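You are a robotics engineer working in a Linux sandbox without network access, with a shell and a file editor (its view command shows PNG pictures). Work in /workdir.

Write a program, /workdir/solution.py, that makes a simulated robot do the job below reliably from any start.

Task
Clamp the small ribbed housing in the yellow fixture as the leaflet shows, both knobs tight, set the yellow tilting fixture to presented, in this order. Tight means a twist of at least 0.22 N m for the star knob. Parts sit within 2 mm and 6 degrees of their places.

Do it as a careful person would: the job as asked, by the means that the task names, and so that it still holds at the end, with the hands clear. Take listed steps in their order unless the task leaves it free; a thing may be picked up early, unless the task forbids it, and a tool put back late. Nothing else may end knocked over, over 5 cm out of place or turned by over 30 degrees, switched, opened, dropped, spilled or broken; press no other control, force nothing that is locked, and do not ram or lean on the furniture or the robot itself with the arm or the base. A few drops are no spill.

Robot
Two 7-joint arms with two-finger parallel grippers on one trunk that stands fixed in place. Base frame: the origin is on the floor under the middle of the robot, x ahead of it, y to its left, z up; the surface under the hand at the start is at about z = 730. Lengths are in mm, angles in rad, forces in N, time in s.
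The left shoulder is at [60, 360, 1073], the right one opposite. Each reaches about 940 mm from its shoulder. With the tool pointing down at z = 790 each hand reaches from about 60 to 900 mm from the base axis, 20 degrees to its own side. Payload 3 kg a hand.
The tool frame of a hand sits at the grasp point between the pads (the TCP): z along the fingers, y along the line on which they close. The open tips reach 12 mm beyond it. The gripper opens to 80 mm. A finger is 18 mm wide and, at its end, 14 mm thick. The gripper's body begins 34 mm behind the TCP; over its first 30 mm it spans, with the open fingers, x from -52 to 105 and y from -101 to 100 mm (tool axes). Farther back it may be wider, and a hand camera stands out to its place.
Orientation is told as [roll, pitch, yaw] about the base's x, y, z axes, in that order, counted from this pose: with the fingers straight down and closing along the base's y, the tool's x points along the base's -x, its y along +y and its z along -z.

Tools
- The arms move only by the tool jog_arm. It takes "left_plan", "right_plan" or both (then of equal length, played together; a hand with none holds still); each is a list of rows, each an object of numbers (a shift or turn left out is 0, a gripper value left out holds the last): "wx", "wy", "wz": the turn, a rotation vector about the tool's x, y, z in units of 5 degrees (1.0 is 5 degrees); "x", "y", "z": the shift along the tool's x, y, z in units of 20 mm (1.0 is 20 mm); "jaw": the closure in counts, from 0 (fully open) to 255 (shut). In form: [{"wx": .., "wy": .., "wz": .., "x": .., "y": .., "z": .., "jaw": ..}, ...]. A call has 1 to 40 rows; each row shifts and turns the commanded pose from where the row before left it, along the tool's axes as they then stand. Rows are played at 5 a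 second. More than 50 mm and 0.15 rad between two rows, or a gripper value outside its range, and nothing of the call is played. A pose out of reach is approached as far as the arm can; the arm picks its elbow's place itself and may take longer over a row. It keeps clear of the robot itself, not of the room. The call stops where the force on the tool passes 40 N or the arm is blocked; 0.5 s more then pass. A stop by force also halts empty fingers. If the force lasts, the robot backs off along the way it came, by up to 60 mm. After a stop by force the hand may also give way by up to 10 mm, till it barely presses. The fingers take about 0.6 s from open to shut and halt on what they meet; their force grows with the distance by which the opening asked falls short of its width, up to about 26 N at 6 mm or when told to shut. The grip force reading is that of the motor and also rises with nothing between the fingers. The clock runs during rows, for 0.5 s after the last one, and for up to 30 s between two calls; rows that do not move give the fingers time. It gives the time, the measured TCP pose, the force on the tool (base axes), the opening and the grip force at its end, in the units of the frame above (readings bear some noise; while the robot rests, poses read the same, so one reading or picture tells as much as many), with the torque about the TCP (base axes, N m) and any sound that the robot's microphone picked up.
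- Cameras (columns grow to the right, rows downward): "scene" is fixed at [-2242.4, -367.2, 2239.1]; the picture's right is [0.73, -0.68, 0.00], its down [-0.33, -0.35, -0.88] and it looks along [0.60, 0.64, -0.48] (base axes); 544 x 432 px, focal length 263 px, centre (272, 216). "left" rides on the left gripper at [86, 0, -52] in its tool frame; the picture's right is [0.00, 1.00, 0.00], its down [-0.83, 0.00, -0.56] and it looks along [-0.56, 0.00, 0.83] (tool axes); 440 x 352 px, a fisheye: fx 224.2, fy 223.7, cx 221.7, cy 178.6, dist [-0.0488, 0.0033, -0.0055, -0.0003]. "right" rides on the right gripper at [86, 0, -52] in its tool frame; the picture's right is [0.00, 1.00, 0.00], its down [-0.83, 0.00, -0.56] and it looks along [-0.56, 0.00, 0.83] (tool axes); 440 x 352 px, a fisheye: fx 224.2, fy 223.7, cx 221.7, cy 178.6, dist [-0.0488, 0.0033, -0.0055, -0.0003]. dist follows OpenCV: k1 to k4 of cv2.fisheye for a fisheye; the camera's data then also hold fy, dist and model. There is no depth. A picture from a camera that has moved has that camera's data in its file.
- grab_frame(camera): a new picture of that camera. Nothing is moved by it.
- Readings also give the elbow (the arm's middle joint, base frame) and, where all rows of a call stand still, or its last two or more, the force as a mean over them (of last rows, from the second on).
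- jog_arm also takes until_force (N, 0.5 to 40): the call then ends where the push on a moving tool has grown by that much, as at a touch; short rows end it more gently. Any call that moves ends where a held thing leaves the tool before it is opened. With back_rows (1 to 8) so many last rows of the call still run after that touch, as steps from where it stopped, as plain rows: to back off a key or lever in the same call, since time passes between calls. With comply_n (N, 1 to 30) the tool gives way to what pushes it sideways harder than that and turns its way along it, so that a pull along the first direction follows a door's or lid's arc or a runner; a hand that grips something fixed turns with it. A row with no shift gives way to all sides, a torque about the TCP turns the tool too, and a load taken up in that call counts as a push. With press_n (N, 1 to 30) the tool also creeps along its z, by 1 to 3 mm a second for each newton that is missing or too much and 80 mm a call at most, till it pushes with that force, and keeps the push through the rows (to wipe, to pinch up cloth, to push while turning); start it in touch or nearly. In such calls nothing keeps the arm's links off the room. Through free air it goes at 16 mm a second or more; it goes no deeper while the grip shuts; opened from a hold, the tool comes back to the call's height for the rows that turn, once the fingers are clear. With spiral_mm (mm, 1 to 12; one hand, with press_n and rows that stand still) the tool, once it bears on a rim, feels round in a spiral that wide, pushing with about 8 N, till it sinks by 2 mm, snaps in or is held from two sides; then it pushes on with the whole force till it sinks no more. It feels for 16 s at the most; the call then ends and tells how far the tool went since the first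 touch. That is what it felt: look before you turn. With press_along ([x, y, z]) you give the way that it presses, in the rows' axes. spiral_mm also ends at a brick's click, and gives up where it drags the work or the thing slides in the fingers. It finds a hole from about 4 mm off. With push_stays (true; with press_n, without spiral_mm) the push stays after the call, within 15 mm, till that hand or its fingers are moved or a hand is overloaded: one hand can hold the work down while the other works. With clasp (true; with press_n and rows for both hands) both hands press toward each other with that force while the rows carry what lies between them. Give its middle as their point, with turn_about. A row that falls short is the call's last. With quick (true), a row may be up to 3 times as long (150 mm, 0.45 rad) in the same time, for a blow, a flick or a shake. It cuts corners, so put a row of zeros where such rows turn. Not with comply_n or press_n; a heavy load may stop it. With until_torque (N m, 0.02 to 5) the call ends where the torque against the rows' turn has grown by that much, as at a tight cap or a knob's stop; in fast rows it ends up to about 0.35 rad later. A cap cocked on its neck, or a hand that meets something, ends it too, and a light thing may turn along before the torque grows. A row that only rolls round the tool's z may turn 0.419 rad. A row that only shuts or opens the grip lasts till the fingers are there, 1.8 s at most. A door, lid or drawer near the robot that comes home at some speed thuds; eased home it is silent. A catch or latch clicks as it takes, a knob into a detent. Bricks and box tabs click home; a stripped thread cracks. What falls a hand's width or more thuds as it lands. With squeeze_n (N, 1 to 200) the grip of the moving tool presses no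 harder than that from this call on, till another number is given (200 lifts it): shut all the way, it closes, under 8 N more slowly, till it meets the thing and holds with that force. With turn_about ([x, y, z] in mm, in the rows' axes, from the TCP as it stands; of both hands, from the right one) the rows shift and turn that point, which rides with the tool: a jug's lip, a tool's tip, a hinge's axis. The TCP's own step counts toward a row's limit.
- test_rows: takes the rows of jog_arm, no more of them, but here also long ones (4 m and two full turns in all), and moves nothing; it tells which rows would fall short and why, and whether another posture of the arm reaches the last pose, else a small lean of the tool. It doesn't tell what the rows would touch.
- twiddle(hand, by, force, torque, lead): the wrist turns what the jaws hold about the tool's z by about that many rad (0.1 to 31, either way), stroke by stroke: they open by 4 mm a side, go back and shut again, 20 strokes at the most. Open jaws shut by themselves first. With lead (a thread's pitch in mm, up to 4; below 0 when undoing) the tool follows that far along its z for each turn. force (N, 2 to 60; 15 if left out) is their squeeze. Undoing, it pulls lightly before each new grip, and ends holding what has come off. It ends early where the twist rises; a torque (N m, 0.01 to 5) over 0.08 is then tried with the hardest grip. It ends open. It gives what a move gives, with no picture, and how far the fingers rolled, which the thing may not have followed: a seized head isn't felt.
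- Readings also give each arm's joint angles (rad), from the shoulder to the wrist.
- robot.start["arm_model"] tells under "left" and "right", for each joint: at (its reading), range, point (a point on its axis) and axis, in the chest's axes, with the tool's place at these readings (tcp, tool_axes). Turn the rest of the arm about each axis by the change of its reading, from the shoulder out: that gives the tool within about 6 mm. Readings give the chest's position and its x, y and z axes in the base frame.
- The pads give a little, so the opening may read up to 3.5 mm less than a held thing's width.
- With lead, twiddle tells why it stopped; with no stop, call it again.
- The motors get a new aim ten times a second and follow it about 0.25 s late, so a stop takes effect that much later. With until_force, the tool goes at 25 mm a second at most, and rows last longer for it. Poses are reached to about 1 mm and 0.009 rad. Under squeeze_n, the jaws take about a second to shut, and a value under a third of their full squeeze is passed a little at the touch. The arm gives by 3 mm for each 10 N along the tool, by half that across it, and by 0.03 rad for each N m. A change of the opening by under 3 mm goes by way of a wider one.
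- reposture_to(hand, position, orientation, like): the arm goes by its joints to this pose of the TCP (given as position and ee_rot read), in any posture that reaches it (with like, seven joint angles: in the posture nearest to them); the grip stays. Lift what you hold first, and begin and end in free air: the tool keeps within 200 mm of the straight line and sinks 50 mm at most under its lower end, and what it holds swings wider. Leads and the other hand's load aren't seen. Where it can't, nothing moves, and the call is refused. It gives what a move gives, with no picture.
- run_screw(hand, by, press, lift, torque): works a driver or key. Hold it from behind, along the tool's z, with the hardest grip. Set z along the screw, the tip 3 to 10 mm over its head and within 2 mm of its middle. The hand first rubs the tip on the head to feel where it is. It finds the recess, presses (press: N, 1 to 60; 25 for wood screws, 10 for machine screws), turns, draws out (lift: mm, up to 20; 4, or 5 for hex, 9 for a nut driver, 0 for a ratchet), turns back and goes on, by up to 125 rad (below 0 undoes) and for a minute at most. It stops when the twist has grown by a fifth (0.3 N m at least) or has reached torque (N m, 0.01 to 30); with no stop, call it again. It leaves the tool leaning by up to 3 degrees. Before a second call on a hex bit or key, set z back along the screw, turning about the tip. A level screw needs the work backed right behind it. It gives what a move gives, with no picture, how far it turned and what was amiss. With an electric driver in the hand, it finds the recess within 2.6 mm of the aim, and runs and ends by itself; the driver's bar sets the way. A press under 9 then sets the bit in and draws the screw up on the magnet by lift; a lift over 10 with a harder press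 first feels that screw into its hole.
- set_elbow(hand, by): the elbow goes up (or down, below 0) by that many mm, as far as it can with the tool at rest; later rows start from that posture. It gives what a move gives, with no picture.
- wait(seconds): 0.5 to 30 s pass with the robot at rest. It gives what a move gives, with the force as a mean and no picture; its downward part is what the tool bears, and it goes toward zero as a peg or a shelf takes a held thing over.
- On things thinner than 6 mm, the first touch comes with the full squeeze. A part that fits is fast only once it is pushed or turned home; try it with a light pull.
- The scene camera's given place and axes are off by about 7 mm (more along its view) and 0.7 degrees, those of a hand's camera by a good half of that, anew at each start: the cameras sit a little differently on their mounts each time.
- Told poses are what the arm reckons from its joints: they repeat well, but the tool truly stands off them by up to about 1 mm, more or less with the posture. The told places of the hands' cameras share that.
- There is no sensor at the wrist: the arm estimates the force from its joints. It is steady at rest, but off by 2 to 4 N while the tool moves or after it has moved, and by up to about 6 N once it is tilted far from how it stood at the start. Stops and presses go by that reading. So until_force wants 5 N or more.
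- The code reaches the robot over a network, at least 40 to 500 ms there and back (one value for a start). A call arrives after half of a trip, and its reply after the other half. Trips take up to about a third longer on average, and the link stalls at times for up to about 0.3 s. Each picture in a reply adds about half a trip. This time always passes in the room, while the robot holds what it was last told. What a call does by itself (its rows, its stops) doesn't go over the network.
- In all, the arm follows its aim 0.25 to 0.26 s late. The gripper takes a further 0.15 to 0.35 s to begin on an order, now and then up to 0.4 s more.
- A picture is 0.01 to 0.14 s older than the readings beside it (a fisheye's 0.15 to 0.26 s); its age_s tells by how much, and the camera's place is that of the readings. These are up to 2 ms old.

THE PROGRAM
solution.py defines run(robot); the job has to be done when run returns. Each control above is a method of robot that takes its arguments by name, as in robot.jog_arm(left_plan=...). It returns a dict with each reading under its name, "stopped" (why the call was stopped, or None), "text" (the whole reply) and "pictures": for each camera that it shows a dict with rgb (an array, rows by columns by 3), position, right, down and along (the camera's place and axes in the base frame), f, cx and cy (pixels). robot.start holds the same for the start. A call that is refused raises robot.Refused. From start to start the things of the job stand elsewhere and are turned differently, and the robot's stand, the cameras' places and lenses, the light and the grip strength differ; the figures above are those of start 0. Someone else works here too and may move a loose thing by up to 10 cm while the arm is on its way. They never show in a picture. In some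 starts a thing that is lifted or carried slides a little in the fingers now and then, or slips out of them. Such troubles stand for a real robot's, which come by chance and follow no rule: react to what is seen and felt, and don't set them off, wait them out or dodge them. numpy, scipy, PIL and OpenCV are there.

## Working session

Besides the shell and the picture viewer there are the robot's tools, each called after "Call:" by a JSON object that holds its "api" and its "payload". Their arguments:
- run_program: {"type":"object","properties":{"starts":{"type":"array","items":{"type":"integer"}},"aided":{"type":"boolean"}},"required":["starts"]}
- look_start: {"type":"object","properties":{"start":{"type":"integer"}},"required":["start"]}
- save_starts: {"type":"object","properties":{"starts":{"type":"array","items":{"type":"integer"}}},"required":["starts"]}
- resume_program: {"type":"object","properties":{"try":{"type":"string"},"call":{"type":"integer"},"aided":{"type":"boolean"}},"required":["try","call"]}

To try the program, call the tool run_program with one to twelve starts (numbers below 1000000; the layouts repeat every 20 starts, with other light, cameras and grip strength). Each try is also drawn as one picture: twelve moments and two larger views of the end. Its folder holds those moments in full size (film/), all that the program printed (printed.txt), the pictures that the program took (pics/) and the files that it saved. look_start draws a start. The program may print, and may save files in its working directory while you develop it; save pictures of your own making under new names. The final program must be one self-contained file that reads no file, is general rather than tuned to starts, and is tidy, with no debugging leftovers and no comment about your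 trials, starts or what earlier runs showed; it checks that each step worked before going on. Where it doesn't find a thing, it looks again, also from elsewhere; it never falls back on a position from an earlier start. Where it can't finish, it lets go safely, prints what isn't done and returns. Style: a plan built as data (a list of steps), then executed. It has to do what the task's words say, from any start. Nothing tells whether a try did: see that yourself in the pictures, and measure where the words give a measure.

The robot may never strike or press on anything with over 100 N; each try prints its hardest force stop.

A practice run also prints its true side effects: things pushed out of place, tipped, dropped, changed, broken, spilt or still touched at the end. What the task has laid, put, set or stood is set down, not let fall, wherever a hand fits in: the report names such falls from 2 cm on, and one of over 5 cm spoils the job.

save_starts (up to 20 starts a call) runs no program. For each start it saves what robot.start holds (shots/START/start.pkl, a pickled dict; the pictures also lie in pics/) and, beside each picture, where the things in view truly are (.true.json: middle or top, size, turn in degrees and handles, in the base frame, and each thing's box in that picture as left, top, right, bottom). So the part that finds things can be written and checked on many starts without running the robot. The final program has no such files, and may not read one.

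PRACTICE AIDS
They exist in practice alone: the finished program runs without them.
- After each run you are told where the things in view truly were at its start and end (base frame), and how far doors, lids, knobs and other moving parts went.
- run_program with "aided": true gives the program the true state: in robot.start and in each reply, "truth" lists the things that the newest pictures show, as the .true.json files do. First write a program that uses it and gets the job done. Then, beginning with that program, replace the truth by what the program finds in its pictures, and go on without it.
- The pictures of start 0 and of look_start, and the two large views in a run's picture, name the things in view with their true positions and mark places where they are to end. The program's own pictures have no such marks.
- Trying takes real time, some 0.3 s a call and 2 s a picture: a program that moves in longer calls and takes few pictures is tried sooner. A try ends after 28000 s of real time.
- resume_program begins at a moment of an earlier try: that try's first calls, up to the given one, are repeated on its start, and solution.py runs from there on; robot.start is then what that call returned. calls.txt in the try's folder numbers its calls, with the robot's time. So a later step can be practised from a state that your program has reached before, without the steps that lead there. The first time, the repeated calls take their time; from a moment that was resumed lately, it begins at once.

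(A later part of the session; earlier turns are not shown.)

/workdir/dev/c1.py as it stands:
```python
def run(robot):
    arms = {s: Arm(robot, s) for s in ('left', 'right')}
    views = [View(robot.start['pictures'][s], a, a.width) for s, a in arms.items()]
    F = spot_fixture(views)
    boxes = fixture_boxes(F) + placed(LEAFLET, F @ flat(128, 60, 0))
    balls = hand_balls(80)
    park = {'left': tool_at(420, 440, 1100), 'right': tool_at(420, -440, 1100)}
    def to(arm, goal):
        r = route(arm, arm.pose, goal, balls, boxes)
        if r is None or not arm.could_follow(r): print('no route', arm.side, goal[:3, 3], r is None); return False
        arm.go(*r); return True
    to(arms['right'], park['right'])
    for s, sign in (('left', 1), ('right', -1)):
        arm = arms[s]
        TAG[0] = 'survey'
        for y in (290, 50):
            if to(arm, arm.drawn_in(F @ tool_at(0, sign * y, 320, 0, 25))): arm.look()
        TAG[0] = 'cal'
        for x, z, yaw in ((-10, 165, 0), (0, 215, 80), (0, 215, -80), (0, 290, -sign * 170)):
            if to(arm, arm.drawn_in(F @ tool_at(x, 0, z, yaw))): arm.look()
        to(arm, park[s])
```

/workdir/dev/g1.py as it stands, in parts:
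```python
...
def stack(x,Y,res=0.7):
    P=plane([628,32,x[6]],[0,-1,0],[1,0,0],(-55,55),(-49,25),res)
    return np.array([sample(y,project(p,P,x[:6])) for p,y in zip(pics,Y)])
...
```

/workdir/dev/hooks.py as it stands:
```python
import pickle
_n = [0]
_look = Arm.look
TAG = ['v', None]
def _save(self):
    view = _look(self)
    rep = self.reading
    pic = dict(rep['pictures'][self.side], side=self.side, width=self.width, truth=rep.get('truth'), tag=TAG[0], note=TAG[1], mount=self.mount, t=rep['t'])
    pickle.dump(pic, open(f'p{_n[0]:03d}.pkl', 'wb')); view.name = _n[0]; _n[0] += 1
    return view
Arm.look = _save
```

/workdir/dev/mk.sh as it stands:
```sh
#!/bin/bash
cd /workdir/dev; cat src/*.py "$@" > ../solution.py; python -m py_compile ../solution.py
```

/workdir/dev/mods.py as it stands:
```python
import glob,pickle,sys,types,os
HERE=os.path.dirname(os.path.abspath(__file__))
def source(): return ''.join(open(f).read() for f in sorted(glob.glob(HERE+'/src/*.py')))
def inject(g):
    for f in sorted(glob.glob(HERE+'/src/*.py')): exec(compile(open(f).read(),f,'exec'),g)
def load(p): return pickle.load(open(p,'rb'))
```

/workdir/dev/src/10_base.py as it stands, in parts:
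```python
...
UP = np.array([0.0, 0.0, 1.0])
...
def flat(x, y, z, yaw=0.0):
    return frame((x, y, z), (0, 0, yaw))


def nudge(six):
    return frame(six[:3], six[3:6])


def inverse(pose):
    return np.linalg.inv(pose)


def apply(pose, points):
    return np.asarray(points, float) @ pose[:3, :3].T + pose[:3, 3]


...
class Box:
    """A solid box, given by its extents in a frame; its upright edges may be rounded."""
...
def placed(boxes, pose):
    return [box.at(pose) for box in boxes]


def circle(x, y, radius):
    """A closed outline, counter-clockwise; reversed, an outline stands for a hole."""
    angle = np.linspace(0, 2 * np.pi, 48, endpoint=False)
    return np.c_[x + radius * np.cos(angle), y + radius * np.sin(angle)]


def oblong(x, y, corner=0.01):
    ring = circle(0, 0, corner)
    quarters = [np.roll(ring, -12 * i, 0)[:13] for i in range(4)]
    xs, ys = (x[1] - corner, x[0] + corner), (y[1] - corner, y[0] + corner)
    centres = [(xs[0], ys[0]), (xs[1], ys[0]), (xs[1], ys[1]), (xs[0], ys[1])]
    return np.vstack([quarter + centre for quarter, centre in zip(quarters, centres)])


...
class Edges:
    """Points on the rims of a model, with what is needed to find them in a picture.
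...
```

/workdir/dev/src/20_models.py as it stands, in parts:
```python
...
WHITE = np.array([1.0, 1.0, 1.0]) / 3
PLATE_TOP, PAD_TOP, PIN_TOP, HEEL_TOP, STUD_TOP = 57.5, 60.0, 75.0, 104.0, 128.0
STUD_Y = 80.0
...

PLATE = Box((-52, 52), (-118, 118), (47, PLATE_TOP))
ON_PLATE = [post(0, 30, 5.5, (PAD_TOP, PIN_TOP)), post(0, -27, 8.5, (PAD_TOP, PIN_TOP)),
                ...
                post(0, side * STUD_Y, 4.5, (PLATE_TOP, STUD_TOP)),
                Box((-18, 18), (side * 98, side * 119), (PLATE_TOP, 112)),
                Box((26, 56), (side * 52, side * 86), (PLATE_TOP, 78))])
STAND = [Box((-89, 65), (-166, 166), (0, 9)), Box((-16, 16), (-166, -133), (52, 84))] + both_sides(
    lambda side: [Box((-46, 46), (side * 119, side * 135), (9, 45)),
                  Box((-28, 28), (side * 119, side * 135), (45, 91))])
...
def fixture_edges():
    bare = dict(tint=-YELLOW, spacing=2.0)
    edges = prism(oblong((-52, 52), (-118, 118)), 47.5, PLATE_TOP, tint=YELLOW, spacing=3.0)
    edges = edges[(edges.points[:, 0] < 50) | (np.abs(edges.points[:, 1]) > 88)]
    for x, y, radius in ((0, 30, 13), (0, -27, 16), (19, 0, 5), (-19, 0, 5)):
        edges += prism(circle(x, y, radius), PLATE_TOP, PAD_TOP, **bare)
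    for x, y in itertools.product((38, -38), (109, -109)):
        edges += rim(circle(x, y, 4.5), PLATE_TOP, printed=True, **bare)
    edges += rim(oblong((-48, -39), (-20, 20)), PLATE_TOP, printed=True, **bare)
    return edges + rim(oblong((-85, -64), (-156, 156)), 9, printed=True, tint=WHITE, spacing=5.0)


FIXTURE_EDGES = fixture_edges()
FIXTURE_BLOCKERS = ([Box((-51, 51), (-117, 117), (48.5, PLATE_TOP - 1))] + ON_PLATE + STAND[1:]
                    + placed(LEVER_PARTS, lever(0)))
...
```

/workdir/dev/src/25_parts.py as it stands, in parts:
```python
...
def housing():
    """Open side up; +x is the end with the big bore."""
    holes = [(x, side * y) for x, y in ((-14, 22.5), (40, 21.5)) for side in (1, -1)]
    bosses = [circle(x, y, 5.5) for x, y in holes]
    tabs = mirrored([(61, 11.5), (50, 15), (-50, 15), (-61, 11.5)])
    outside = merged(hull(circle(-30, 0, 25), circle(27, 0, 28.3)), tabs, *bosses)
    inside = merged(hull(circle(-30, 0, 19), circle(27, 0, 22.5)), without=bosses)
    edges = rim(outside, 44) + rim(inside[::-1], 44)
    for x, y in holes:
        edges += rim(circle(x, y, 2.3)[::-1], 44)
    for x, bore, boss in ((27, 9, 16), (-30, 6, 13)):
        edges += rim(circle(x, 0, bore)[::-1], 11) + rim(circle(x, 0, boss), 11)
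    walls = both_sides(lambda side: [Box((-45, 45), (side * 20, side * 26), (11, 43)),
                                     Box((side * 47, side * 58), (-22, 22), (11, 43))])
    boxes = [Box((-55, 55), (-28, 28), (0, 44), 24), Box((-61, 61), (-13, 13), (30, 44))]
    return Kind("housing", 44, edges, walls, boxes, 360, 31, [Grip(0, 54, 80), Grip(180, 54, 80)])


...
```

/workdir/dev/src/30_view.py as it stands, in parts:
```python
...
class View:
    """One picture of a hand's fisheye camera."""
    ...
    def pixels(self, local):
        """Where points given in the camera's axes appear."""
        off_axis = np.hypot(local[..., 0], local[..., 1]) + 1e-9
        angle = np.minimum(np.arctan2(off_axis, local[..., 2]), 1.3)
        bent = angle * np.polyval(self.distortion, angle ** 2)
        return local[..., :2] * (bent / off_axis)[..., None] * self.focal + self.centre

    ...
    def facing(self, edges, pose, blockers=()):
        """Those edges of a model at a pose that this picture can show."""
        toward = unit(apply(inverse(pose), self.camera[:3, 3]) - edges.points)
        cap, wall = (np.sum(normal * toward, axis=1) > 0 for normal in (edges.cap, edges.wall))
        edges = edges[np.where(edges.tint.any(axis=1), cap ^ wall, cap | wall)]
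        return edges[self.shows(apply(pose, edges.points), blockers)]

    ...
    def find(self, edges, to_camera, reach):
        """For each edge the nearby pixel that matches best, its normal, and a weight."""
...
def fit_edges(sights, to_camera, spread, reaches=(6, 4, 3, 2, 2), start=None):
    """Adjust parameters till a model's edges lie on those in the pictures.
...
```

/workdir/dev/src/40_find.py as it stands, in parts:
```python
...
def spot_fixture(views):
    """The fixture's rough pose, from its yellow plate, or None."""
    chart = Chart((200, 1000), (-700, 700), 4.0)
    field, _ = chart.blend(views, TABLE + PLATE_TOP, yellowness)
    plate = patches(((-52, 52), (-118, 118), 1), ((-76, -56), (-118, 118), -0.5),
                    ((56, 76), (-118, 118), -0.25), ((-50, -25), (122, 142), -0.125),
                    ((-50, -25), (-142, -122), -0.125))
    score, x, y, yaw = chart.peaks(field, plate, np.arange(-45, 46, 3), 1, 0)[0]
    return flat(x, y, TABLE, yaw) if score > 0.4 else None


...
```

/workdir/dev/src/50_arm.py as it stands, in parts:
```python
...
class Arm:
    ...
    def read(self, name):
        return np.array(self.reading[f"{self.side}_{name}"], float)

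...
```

View /workdir/dev/a.png

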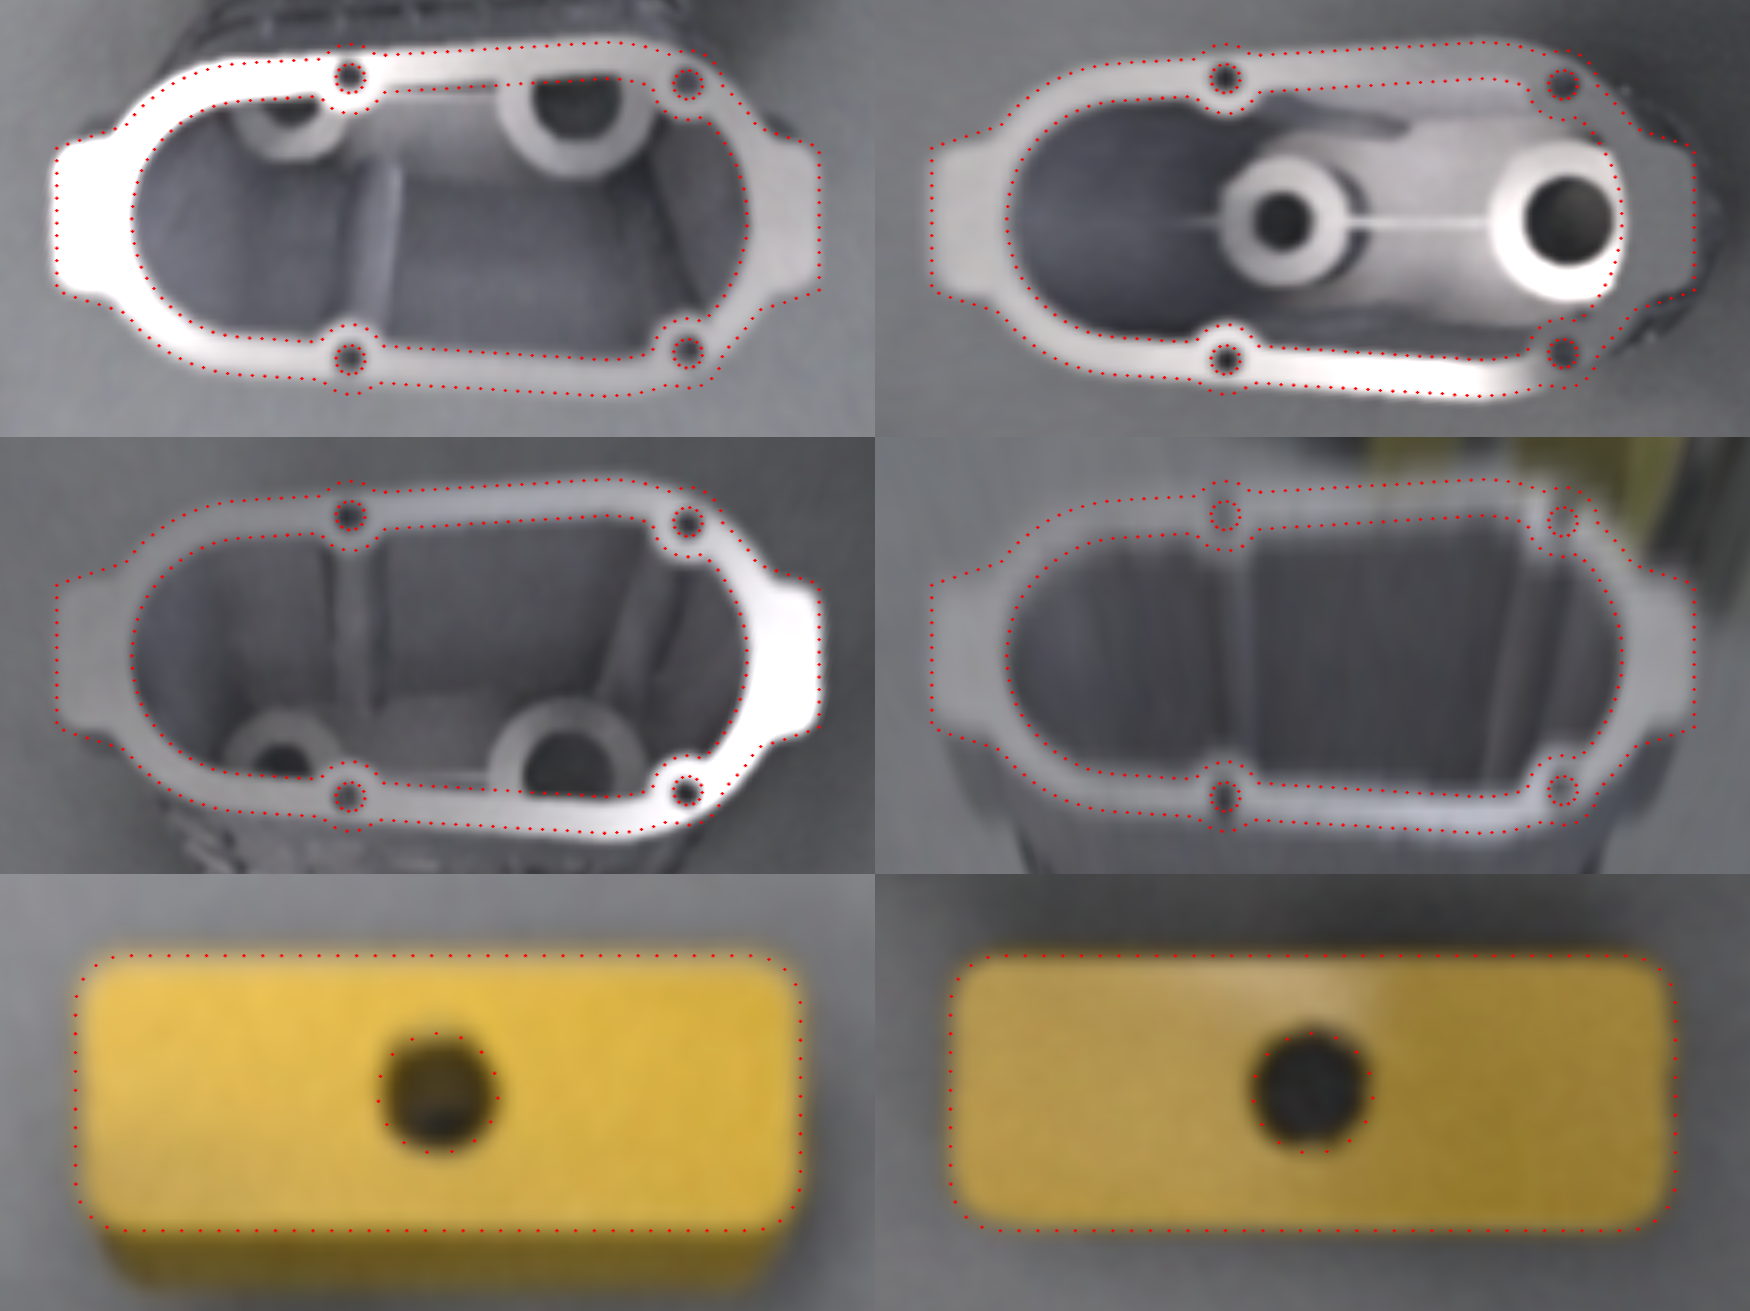

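```bash
cd /workdir/dev; python - <<'E'
s=open('src/25_parts.py').read()
s=s.replace("[(61, 11.5), (50, 15), (-50, 15), (-61, 11.5)]","[(61, 11.7), (50, 13.6), (-50, 13.6), (-61, 11.7)]").replace("tabs, *bosses)","tabs)").replace("circle(x, y, 5.5) for x, y in holes","circle(x, y, 5.8) for x, y in holes")
open('src/25_parts.py','w').write(s)
s=open('c1.py').read()
s=s.replace("((-10, 165, 0), (0, 215, 80), (0, 215, -80), (0, 290, -sign * 170))","((-10, 165, 0), (0, 215, sign * 55), (0, 215, -sign * 90), (0, 290, -sign * 180))")
open('c1.py','w').write(s)
E
./mk.sh hooks.py c1.py
```

```text
(no output)
```

Call:
{"api": "run_program", "payload": {"starts": [21,22,23,24,25,26,27,28,29], "aided": true}}

```text
start 21: the program ran to its end; ended at 57 s after 42 calls; force stops 0; side effects: none; picture: runs/016_start21/film.png
truly, at the start (base frame, mm): small ribbed housing middle [422.0, 42.0, 752.0], turned 54.0 degrees; clamp strap middle [445.0, 290.0, 735.0], turned -160.0 degrees; clamp strap middle [707.0, 104.0, 735.0], turned 54.0 degrees; star knob middle [598.0, -306.0, 740.0], turned -58.0 degrees; star knob middle [652.0, -203.0, 740.0], turned -55.0 degrees; yellow tilting fixture middle [581.0, 18.0, 795.0], turned to -0.0 degrees (shut 0.0, open 40.0); wide bore plug middle [623.0, -403.0, 738.0], turned -90.0 degrees; oil seal middle [538.0, -403.0, 736.0], turned -90.0 degrees; leaflet middle [865.0, 148.0, 863.0], turned -85.0 degrees
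truly, at the end (base frame, mm): small ribbed housing middle [422.0, 42.0, 752.0], turned 54.0 degrees; clamp strap middle [445.0, 290.0, 735.0], turned -160.0 degrees; clamp strap middle [707.0, 104.0, 735.0], turned 54.0 degrees; star knob middle [598.0, -306.0, 740.0], turned -58.0 degrees; star knob middle [652.0, -203.0, 740.0], turned -55.0 degrees; yellow tilting fixture middle [581.0, 18.0, 795.0], turned to -0.0 degrees (shut 0.0, open 40.0); oil seal middle [538.0, -403.0, 736.0], turned -90.0 degrees; wide bore plug middle [623.0, -403.0, 738.0], turned -90.0 degrees
truly, parts that move: yellow tilting fixture turns from 0 (shut) to 40 (open) degrees: -0 at the start, -0 to -0 on the way, -0 at the end

start 22: the program ran to its end; ended at 64 s after 42 calls; force stops 0; side effects: none; picture: runs/016_start22/film.png
truly, at the start (base frame, mm): small ribbed housing middle [724.0, 243.0, 752.0], turned 110.0 degrees; clamp strap middle [472.0, 127.0, 735.0], turned -126.0 degrees; clamp strap middle [751.0, -5.0, 735.0], turned 46.0 degrees; star knob middle [500.0, -62.0, 740.0], turned -30.0 degrees; star knob middle [597.0, -292.0, 740.0], turned -109.0 degrees; yellow tilting fixture middle [631.0, -32.0, 795.0], turned to -0.0 degrees (shut 0.0, open 40.0)
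truly, at the end (base frame, mm): small ribbed housing middle [724.0, 243.0, 752.0], turned 110.0 degrees; clamp strap middle [472.0, 127.0, 735.0], turned -126.0 degrees; clamp strap middle [751.0, -5.0, 735.0], turned 46.0 degrees; star knob middle [500.0, -62.0, 740.0], turned -30.0 degrees; star knob middle [597.0, -292.0, 740.0], turned -109.0 degrees; yellow tilting fixture middle [631.0, -32.0, 795.0], turned to -0.0 degrees (shut 0.0, open 40.0); oil seal middle [588.0, -453.0, 736.0], turned -90.0 degrees; wide bore plug middle [673.0, -453.0, 738.0], turned -90.0 degrees
truly, parts that move: yellow tilting fixture turns from 0 (shut) to 40 (open) degrees: -0 at the start, -0 to -0 on the way, -0 at the end

start 23: the program ran to its end; ended at 73 s after 42 calls; force stops 0; side effects: none; picture: runs/016_start23/film.png
truly, at the start (base frame, mm): small ribbed housing middle [788.0, 414.0, 752.0], turned -151.0 degrees; clamp strap middle [418.0, 212.0, 735.0], turned -6.0 degrees; clamp strap middle [504.0, 431.0, 735.0], turned 119.0 degrees; star knob middle [459.0, -73.0, 740.0], turned 7.0 degrees; star knob middle [575.0, -217.0, 740.0], turned 76.0 degrees; yellow tilting fixture middle [581.0, 68.0, 795.0], turned to -0.0 degrees (shut 0.0, open 40.0); leaflet middle [793.0, 114.0, 863.0], turned -76.0 degrees; oil seal middle [538.0, -353.0, 736.0], turned -90.0 degrees; wide bore plug middle [623.0, -353.0, 738.0], turned -90.0 degrees
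truly, at the end (base frame, mm): small ribbed housing middle [788.0, 414.0, 752.0], turned -151.0 degrees; clamp strap middle [418.0, 212.0, 735.0], turned -6.0 degrees; clamp strap middle [504.0, 431.0, 735.0], turned 119.0 degrees; star knob middle [459.0, -73.0, 740.0], turned 7.0 degrees; star knob middle [575.0, -217.0, 740.0], turned 76.0 degrees; yellow tilting fixture middle [581.0, 68.0, 795.0], turned to -0.0 degrees (shut 0.0, open 40.0); oil seal middle [538.0, -353.0, 736.0], turned -90.0 degrees; wide bore plug middle [623.0, -353.0, 738.0], turned -90.0 degrees
truly, parts that move: yellow tilting fixture turns from 0 (shut) to 40 (open) degrees: -0 at the start, -0 to -0 on the way, -0 at the end

start 24: the program ran to its end; ended at 51 s after 42 calls; force stops 0; side effects: none; picture: runs/016_start24/film.png
truly, at the start (base frame, mm): small ribbed housing middle [408.0, 135.0, 752.0], turned 145.0 degrees; clamp strap middle [592.0, 279.0, 735.0], turned 168.0 degrees; clamp strap middle [652.0, 216.0, 735.0], turned 104.0 degrees; star knob middle [618.0, -264.0, 740.0], turned 173.0 degrees; star knob middle [475.0, -122.0, 740.0], turned 143.0 degrees; yellow tilting fixture middle [631.0, -32.0, 795.0], turned to -0.0 degrees (shut 0.0, open 40.0); leaflet middle [845.0, 24.0, 863.0], turned -97.0 degrees
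truly, at the end (base frame, mm): small ribbed housing middle [408.0, 135.0, 752.0], turned 145.0 degrees; clamp strap middle [592.0, 279.0, 735.0], turned 168.0 degrees; clamp strap middle [652.0, 216.0, 735.0], turned 104.0 degrees; star knob middle [618.0, -264.0, 740.0], turned 173.0 degrees; star knob middle [475.0, -122.0, 740.0], turned 143.0 degrees; yellow tilting fixture middle [631.0, -32.0, 795.0], turned to -0.0 degrees (shut 0.0, open 40.0); oil seal middle [588.0, -453.0, 736.0], turned -90.0 degrees; wide bore plug middle [673.0, -453.0, 738.0], turned -90.0 degrees
truly, parts that move: yellow tilting fixture turns from 0 (shut) to 40 (open) degrees: -0 at the start, -0 to -0 on the way, -0 at the end

start 25: the program ran to its end; ended at 57 s after 42 calls; force stops 0; side effects: none; picture: runs/016_start25/film.png
truly, at the start (base frame, mm): small ribbed housing middle [531.0, 229.0, 752.0], turned -135.0 degrees; clamp strap middle [648.0, 262.0, 735.0], turned 115.0 degrees; clamp strap middle [821.0, 54.0, 735.0], turned 36.0 degrees; star knob middle [533.0, -123.0, 740.0], turned 164.0 degrees; star knob middle [742.0, -249.0, 740.0], turned 132.0 degrees; yellow tilting fixture middle [681.0, -32.0, 795.0], turned to -0.0 degrees (shut 0.0, open 40.0); oil seal middle [638.0, -453.0, 736.0], turned -90.0 degrees; wide bore plug middle [723.0, -453.0, 738.0], turned -90.0 degrees
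truly, at the end (base frame, mm): small ribbed housing middle [531.0, 229.0, 752.0], turned -135.0 degrees; clamp strap middle [648.0, 262.0, 735.0], turned 115.0 degrees; clamp strap middle [821.0, 54.0, 735.0], turned 36.0 degrees; star knob middle [533.0, -123.0, 740.0], turned 164.0 degrees; star knob middle [742.0, -249.0, 740.0], turned 132.0 degrees; yellow tilting fixture middle [681.0, -32.0, 795.0], turned to -0.0 degrees (shut 0.0, open 40.0); oil seal middle [638.0, -453.0, 736.0], turned -90.0 degrees
truly, parts that move: yellow tilting fixture turns from 0 (shut) to 40 (open) degrees: -0 at the start, -0 to -0 on the way, -0 at the end

start 26: the program ran to its end; ended at 67 s after 42 calls; force stops 0; side effects: none; picture: runs/016_start26/film.png
truly, at the start (base frame, mm): small ribbed housing middle [476.0, 304.0, 752.0], turned 157.0 degrees; clamp strap middle [757.0, 147.0, 735.0], turned -95.0 degrees; clamp strap middle [668.0, 285.0, 735.0], turned 61.0 degrees; star knob middle [633.0, -191.0, 740.0], turned 128.0 degrees; star knob middle [445.0, -93.0, 740.0], turned 47.0 degrees; yellow tilting fixture middle [631.0, 18.0, 795.0], turned to -0.0 degrees (shut 0.0, open 40.0); oil seal middle [588.0, -403.0, 736.0], turned -90.0 degrees; wide bore plug middle [673.0, -403.0, 738.0], turned -90.0 degrees
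truly, at the end (base frame, mm): small ribbed housing middle [476.0, 304.0, 752.0], turned 157.0 degrees; clamp strap middle [757.0, 147.0, 735.0], turned -95.0 degrees; clamp strap middle [668.0, 285.0, 735.0], turned 61.0 degrees; star knob middle [633.0, -191.0, 740.0], turned 128.0 degrees; star knob middle [445.0, -93.0, 740.0], turned 47.0 degrees; yellow tilting fixture middle [631.0, 18.0, 795.0], turned to -0.0 degrees (shut 0.0, open 40.0); oil seal middle [588.0, -403.0, 736.0], turned -90.0 degrees; wide bore plug middle [673.0, -403.0, 738.0], turned -90.0 degrees
truly, parts that move: yellow tilting fixture turns from 0 (shut) to 40 (open) degrees: -0 at the start, -0 to -0 on the way, -0 at the end

start 27: the program ran to its end; ended at 68 s after 42 calls; force stops 0; side effects: none; picture: runs/016_start27/film.png
truly, at the start (base frame, mm): small ribbed housing middle [605.0, 391.0, 752.0], turned -53.0 degrees; clamp strap middle [738.0, 368.0, 735.0], turned 125.0 degrees; clamp strap middle [785.0, 134.0, 735.0], turned 90.0 degrees; star knob middle [760.0, -102.0, 740.0], turned -10.0 degrees; star knob middle [379.0, 48.0, 740.0], turned 46.0 degrees; yellow tilting fixture middle [631.0, 68.0, 795.0], turned to -0.0 degrees (shut 0.0, open 40.0); oil seal middle [588.0, -353.0, 736.0], turned -90.0 degrees; wide bore plug middle [673.0, -353.0, 738.0], turned -90.0 degrees
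truly, at the end (base frame, mm): small ribbed housing middle [605.0, 391.0, 752.0], turned -53.0 degrees; clamp strap middle [738.0, 368.0, 735.0], turned 125.0 degrees; clamp strap middle [785.0, 134.0, 735.0], turned 90.0 degrees; star knob middle [760.0, -102.0, 740.0], turned -10.0 degrees; star knob middle [379.0, 48.0, 740.0], turned 46.0 degrees; yellow tilting fixture middle [631.0, 68.0, 795.0], turned to -0.0 degrees (shut 0.0, open 40.0); oil seal middle [588.0, -353.0, 736.0], turned -90.0 degrees
truly, parts that move: yellow tilting fixture turns from 0 (shut) to 40 (open) degrees: -0 at the start, -0 to -0 on the way, -0 at the end

start 28: the program ran to its end; ended at 65 s after 42 calls; force stops 0; side effects: none; picture: runs/016_start28/film.png
truly, at the start (base frame, mm): small ribbed housing middle [425.0, 142.0, 752.0], turned -97.0 degrees; clamp strap middle [755.0, 12.0, 735.0], turned -5.0 degrees; clamp strap middle [831.0, 312.0, 735.0], turned -164.0 degrees; star knob middle [637.0, -297.0, 740.0], turned -20.0 degrees; star knob middle [515.0, -216.0, 740.0], turned 116.0 degrees; yellow tilting fixture middle [631.0, -32.0, 795.0], turned to -0.0 degrees (shut 0.0, open 40.0); oil seal middle [588.0, -453.0, 736.0], turned -90.0 degrees; wide bore plug middle [673.0, -453.0, 738.0], turned -90.0 degrees
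truly, at the end (base frame, mm): small ribbed housing middle [425.0, 142.0, 752.0], turned -97.0 degrees; clamp strap middle [755.0, 12.0, 735.0], turned -5.0 degrees; clamp strap middle [831.0, 312.0, 735.0], turned -164.0 degrees; star knob middle [637.0, -297.0, 740.0], turned -20.0 degrees; star knob middle [515.0, -216.0, 740.0], turned 116.0 degrees; yellow tilting fixture middle [631.0, -32.0, 795.0], turned to -0.0 degrees (shut 0.0, open 40.0); oil seal middle [588.0, -453.0, 736.0], turned -90.0 degrees; wide bore plug middle [673.0, -453.0, 738.0], turned -90.0 degrees
truly, parts that move: yellow tilting fixture turns from 0 (shut) to 40 (open) degrees: -0 at the start, -0 to -0 on the way, -0 at the end

start 29: the program ran to its end; ended at 54 s after 42 calls; force stops 0; side effects: none; picture: runs/016_start29/film.png
truly, at the start (base frame, mm): small ribbed housing middle [735.0, 403.0, 752.0], turned 69.0 degrees; clamp strap middle [742.0, 165.0, 735.0], turned -57.0 degrees; clamp strap middle [508.0, 286.0, 735.0], turned 152.0 degrees; star knob middle [659.0, -132.0, 740.0], turned -21.0 degrees; star knob middle [494.0, -17.0, 740.0], turned 52.0 degrees; yellow tilting fixture middle [631.0, 68.0, 795.0], turned to -0.0 degrees (shut 0.0, open 40.0); wide bore plug middle [673.0, -353.0, 738.0], turned -90.0 degrees; oil seal middle [588.0, -353.0, 736.0], turned -90.0 degrees; leaflet middle [916.0, 204.0, 863.0], turned -92.0 degrees
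truly, at the end (base frame, mm): small ribbed housing middle [735.0, 403.0, 752.0], turned 69.0 degrees; clamp strap middle [742.0, 165.0, 735.0], turned -57.0 degrees; clamp strap middle [508.0, 286.0, 735.0], turned 152.0 degrees; star knob middle [659.0, -132.0, 740.0], turned -21.0 degrees; star knob middle [494.0, -17.0, 740.0], turned 52.0 degrees; yellow tilting fixture middle [631.0, 68.0, 795.0], turned to -0.0 degrees (shut 0.0, open 40.0); oil seal middle [588.0, -353.0, 736.0], turned -90.0 degrees; wide bore plug middle [673.0, -353.0, 738.0], turned -90.0 degrees
truly, parts that move: yellow tilting fixture turns from 0 (shut) to 40 (open) degrees: -0 at the start, -0 to -0 on the way, -0 at the end
```

```bash
cd /workdir/dev; cat >> dv.py <<'E'
def run_pics(d):
    return [load(f) for f in sorted(glob.glob(d+'/p[0-9]*.pkl'))]
def all_truth(pics):
    seen={}
    for p in pics:
        for t in p['truth'] or []: seen[(t['name'],tuple(t['centre']))]=t
    return list(seen.values())
def true_fixture(pics):
    t=[t for t in all_truth(pics) if 'pivot' in t][0]; return flat(*t['pivot'][:2],730)
E
cat > ba.py <<'E'
from dv import *
import sys
dirs=sorted(glob.glob('../runs/015_*')+glob.glob('../runs/016_*'))
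E=FIXTURE_EDGES; P=E.points; out=np.cross(E.along,UP)
def sel(x,y,r): return (np.hypot(P[:,0]-x,P[:,1]-y)<r)&(P[:,2]>55)
plate=(E.tint[:,2]<0); strip=E.tint[:,2]==WHITE[2]; lab=(~plate)&(~strip)&(P[:,0]<-37)&(abs(P[:,1])<22)
bolt=(~plate)&(~strip)&(abs(P[:,1])>100); small=sel(0,30,14)&~plate; big=sel(0,-27,17)&~plate; rest=sel(19,0,6)|sel(-19,0,6)
X,Y,Z=np.eye(3); sx=np.sign(P[:,:1])*X; sy=np.sign(P[:,1:2])*Y; top=E.cap[:,2]>0
M={'plate hx':(plate,out*X),'plate hy':(plate,out*Y),'plate top':((plate&top)|((small|big|rest)&~top),Z),'plate bot':(plate&~top,Z),
 'pad top':((small|big|rest)&top,Z),'small r':(small,out),'big r':(big,out),'small y':(small,Y),'big y':(big,Y),'pads x':(small|big,X),'rest r':(rest,out),'rest x':(rest,sx),'rest y':(rest,Y),
 'bolt r':(bolt,out),'bolt x':(bolt,sx),'bolt y':(bolt,sy),'bolt z':(bolt,Z),'lab x':(lab,X),'lab hx':(lab,out*X),'lab hy':(lab,out*Y),'lab z':(lab,Z),
 'strip x':(strip,X),'strip hx':(strip,out*X),'strip hy':(strip,out*Y),'strip z':(strip,Z)}
D=np.stack([m[:,None]*d for m,d in M.values()],0); m=np.zeros(len(M))
cams=[]
for d in dirs:
    pics=run_pics(d); F=true_fixture(pics)
    for side in ('left','right'):
        arm=types.SimpleNamespace(mount=np.eye(4)); vs=[View(p,arm,p['width']) for p in pics if p['side']==side]
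        s=[(v,v.facing(E,F,placed(FIXTURE_BLOCKERS,F))) for v in vs]
        r=fit_edges(s,lambda q,v: inverse(v.told@nudge(q))@F@flat(*q[6:]),[4,4,4,.5,.5,.5,1,1,.5,.2],(9,7,5,3,2,2))
        idx=[np.array([np.flatnonzero((E.table==row).all(1))[0] for row in e.table]) for v,e in s]
        cams.append(dict(d=d,side=side,vs=vs,idx=idx,F=F,q=np.r_[r.values,0,0,0]))
spread=np.array([4,4,4,.5,.5,.5,1,1,.5,.2,*eval(sys.argv[1])])
def pix(c,v,q,pts):
    uv=v.pixels(apply(inverse(v.told@nudge(q))@c['F']@flat(*q[6:10]),pts)); return (uv-v.centre)*(1+q[10]/100)+v.centre+q[11:13]
for it in range(4):
    Hm=np.eye(len(M))*0.3; gm=0.3*m; keep=[]
    Em=Edges(np.c_[P+np.tensordot(m,D,1),E.table[:,3:]])
    for c in cams:
        A=[];B=[];R=[];W=[]
        for v,i in zip(c['vs'],c['idx']):
            q=c['q']; e=Em[i]
            tg,n,w=v.find(e,inverse(v.told@nudge(q))@c['F']@flat(*q[6:10]),2.5)
            f=lambda q,pts:np.sum((pix(c,v,q,pts)-tg)*n,1); r=f(q,e.points)
            A.append(np.stack([(f(q+s,e.points)-r)/.01 for s in .01*np.eye(13)],1)); B.append(np.stack([(f(q,e.points+.01*d[i])-r)/.01 for d in D],1)); R.append(r); W.append(w/(1+(r/.7)**2)**2)
        A,B,R,W=map(np.concatenate,(A,B,R,W)); Hq=A.T*W@A+np.diag(spread**-2.); gq=A.T*W@R+c['q']/spread**2; C=A.T*W@B
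        Hm+=B.T*W@B-C.T@np.linalg.solve(Hq,C); gm+=B.T*W@R-C.T@np.linalg.solve(Hq,gq); keep.append((Hq,gq,C)); c['rms']=np.sqrt(np.sum(W*R**2)/W.sum())
    dm=-np.linalg.solve(Hm,gm); m+=dm
    for c,(Hq,gq,C) in zip(cams,keep): c['q']=c['q']-np.linalg.solve(Hq,gq+C@dm)
print({k:round(float(v),2) for k,v in zip(M,m)})
Q=np.array([c['q'] for c in cams]); print('rms',np.mean([c['rms'] for c in cams]).round(3))
for k in (0,1): print('mean',Q[k::2].mean(0)); print('std ',Q[k::2].std(0))
E
python ba.py "[.001,.001,.001]"; python ba.py "[1,.001,.001]"
```

```text
{'plate hx': 0.06, 'plate hy': 2.03, 'plate top': -1.82, 'plate bot': -0.62, 'pad top': 1.21, 'small r': -1.1, 'big r': -1.1, 'small y': 0.03, 'big y': -0.1, 'pads x': 0.18, 'rest r': -1.48, 'rest x': 0.02, 'rest y': -0.01, 'bolt r': -0.65, 'bolt x': -0.0, 'bolt y': 0.81, 'bolt z': -0.79, 'lab x': -0.22, 'lab hx': -0.47, 'lab hy': -0.46, 'lab z': -1.28, 'strip x': 0.71, 'strip hx': -0.09, 'strip hy': -0.39, 'strip z': 1.6}
rms 0.248
mean [ 0.92 -0.65  1.61 -0.28  0.08 -0.09 -0.16  0.2  -0.15 -0.02 -0.    0.    0.  ]
std  [2.23 2.83 4.78 0.19 0.14 0.22 1.16 0.81 0.38 0.06 0.   0.   0.  ]
mean [ 0.55 -0.48  1.82 -0.04 -0.09 -0.18 -0.03  0.08  0.14  0.02  0.    0.   -0.  ]
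std  [2.3  2.39 3.25 0.3  0.24 0.2  0.42 1.03 0.31 0.05 0.   0.   0.  ]
{'plate hx': 0.06, 'plate hy': 2.03, 'plate top': -1.82, 'plate bot': -0.61, 'pad top': 1.21, 'small r': -1.1, 'big r': -1.1, 'small y': 0.04, 'big y': -0.1, 'pads x': 0.19, 'rest r': -1.48, 'rest x': 0.02, 'rest y': -0.01, 'bolt r': -0.65, 'bolt x': -0.0, 'bolt y': 0.8, 'bolt z': -0.78, 'lab x': -0.22, 'lab hx': -0.47, 'lab hy': -0.46, 'lab z': -1.28, 'strip x': 0.71, 'strip hx': -0.09, 'strip hy': -0.4, 'strip z': 1.6}
rms 0.247
mean [ 0.85 -0.69  1.98 -0.29  0.1  -0.1  -0.16  0.19 -0.14 -0.01 -0.13  0.    0.  ]
std  [2.17 2.84 4.48 0.19 0.15 0.22 1.16 0.82 0.37 0.07 0.16 0.   0.  ]
mean [ 0.42 -0.42  1.3  -0.03 -0.05 -0.19 -0.04  0.07  0.13  0.04  0.19  0.    0.  ]
std  [2.28 2.39 3.16 0.3  0.24 0.2  0.42 1.03 0.32 0.06 0.1  0.   0.  ]
```

```bash
cd /workdir/dev; python - <<'E'
s=open('src/20_models.py').read()
s=s.replace("= 57.5, 60.0,","= 56.0, 60.0,").replace("PLATE = Box((-52, 52), (-118, 118), (47, PLATE_TOP))","PLATE = Box((-52, 52), (-120, 120), (46, PLATE_TOP))")
s=s.replace("oblong((-52, 52), (-118, 118)), 47.5,","oblong((-52, 52), (-120, 120)), 46.8,").replace("((0, 30, 13), (0, -27, 16), (19, 0, 5), (-19, 0, 5))","((0, 30, 12), (0, -27, 15), (19, 0, 3.7), (-19, 0, 3.7))")
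s=s.replace("(109, -109)","(110, -110)").replace("circle(x, y, 4.5), PLATE_TOP,","circle(x, y, 3.9), PLATE_TOP + 0.7,").replace("oblong((-48, -39), (-20, 20)), PLATE_TOP,","oblong((-47.8, -39.7), (-19.5, 19.5)), PLATE_TOP + 0.2,")
s=s.replace("oblong((-85, -64), (-156, 156)), 9,","oblong((-84.2, -63.4), (-155.6, 155.6)), 10.4,").replace("(-166, 166), (0, 9))","(-166, 166), (0, 10))").replace("(-117, 117), (48.5,","(-119, 119), (48,")
s=s.replace("(side * 98, side * 119)","(side * 98, side * 120.5)").replace("side * 119, side * 135","side * 122, side * 135")
open('src/20_models.py','w').write(s)
s=open('src/40_find.py').read().replace("118","120").replace("(122, 142)","(124, 144)").replace("(-142, -122)","(-144, -124)")
open('src/40_find.py','w').write(s)
E
python ba.py "[.001,.001,.001]"
cat > t4.py <<'E'
from dv import *
dirs=sorted(glob.glob('../runs/015_*')+glob.glob('../runs/016_*'))
subs={'all':range(6),'no far':[2,3,4,5],'3':[2,3,4],'s+3':[0,1,2,3,4],'s+2':[0,1,3,4]}
res={k:[] for k in subs}
for d in dirs[2:]:
    pics=run_pics(d); F=true_fixture(pics)
    for side in ('left','right'):
        arm=types.SimpleNamespace(mount=np.eye(4)); vs=[View(p,arm,p['width']) for p in pics if p['side']==side]
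        s=[(v,v.facing(FIXTURE_EDGES,F,placed(FIXTURE_BLOCKERS,F))) for v in vs]
        for k,sub in subs.items():
            r=fit_edges([s[i] for i in sub],lambda q,v: inverse(v.told@nudge(q))@F@flat(*q[6:]),[4,4,4,.5,.5,.5,8,8,.5,2],(9,7,5,3,2,2)); res[k].append(np.r_[r.values,r.support])
a=np.array(res['all']); print(a[:8])
for k in subs: print(k,(np.array(res[k])-a).std(0),(np.array(res[k])-a).mean(0)[:3])
E
python t4.py
```

```text
{'plate hx': 0.06, 'plate hy': 0.15, 'plate top': -0.46, 'plate bot': 0.04, 'pad top': 1.33, 'small r': -0.15, 'big r': -0.15, 'small y': 0.04, 'big y': -0.12, 'pads x': 0.22, 'rest r': -0.25, 'rest x': 0.02, 'rest y': -0.02, 'bolt r': -0.06, 'bolt x': -0.01, 'bolt y': -0.18, 'bolt z': 0.0, 'lab x': 0.04, 'lab hx': -0.01, 'lab hy': -0.0, 'lab z': -0.02, 'strip x': 0.04, 'strip hx': 0.01, 'strip hy': 0.01, 'strip z': 0.23}
rms 0.246
mean [ 0.9  -0.64  1.62 -0.28  0.08 -0.09 -0.18  0.2  -0.14 -0.02 -0.    0.    0.  ]
std  [2.22 2.83 4.78 0.19 0.14 0.22 1.16 0.82 0.37 0.06 0.   0.   0.  ]
mean [ 0.53 -0.48  1.84 -0.04 -0.08 -0.18 -0.05  0.08  0.15  0.02  0.    0.    0.  ]
std  [2.3  2.38 3.26 0.3  0.24 0.2  0.42 1.04 0.3  0.05 0.   0.   0.  ]
[[ 2.42 -2.24 -5.49 -0.53  0.25 -0.04  0.67  1.51 -0.15 -0.01  0.84]
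 [-0.14  1.06  5.33 -0.28 -0.19 -0.31 -0.27 -0.03  0.23  0.12  0.84]
 [ 1.11 -5.38 -5.41 -0.36  0.04 -0.05  1.23 -1.01 -0.13  0.05  0.84]
 [ 1.62  2.73  7.59 -0.05  0.12 -0.24 -0.34  0.42  0.14  0.03  0.79]
 [-1.6   0.53 -1.49 -0.13  0.18  0.32  1.31  0.35  0.11 -0.07  0.84]
 [ 0.18  2.3   2.19 -0.61 -0.25 -0.26 -0.18 -2.3   0.2  -0.08  0.83]
 [ 7.02  0.35 -0.04  0.08  0.1  -0.1  -1.23 -0.87 -0.39  0.1   0.84]
 [-2.09 -1.54  1.73 -0.21 -0.4  -0.21 -0.2   0.69 -0.01  0.01  0.83]]
all [0. 0. 0. 0. 0. 0. 0. 0. 0. 0. 0.] [0. 0. 0.]
no far [0.41 0.07 0.34 0.05 0.13 0.23 0.04 0.1  0.28 0.26 0.01] [ 0.26 -0.06 -0.02]
3 [0.34 0.2  0.35 0.06 0.11 0.22 0.08 0.12 0.28 0.24 0.01] [0.22 0.08 0.05]
s+3 [0.07 0.19 0.16 0.04 0.02 0.02 0.06 0.07 0.14 0.01 0.  ] [-0.01  0.11 -0.04]
s+2 [0.17 0.66 0.19 0.12 0.03 0.02 0.09 0.07 0.19 0.02 0.01] [ 0.1  -0.18  0.  ]
```

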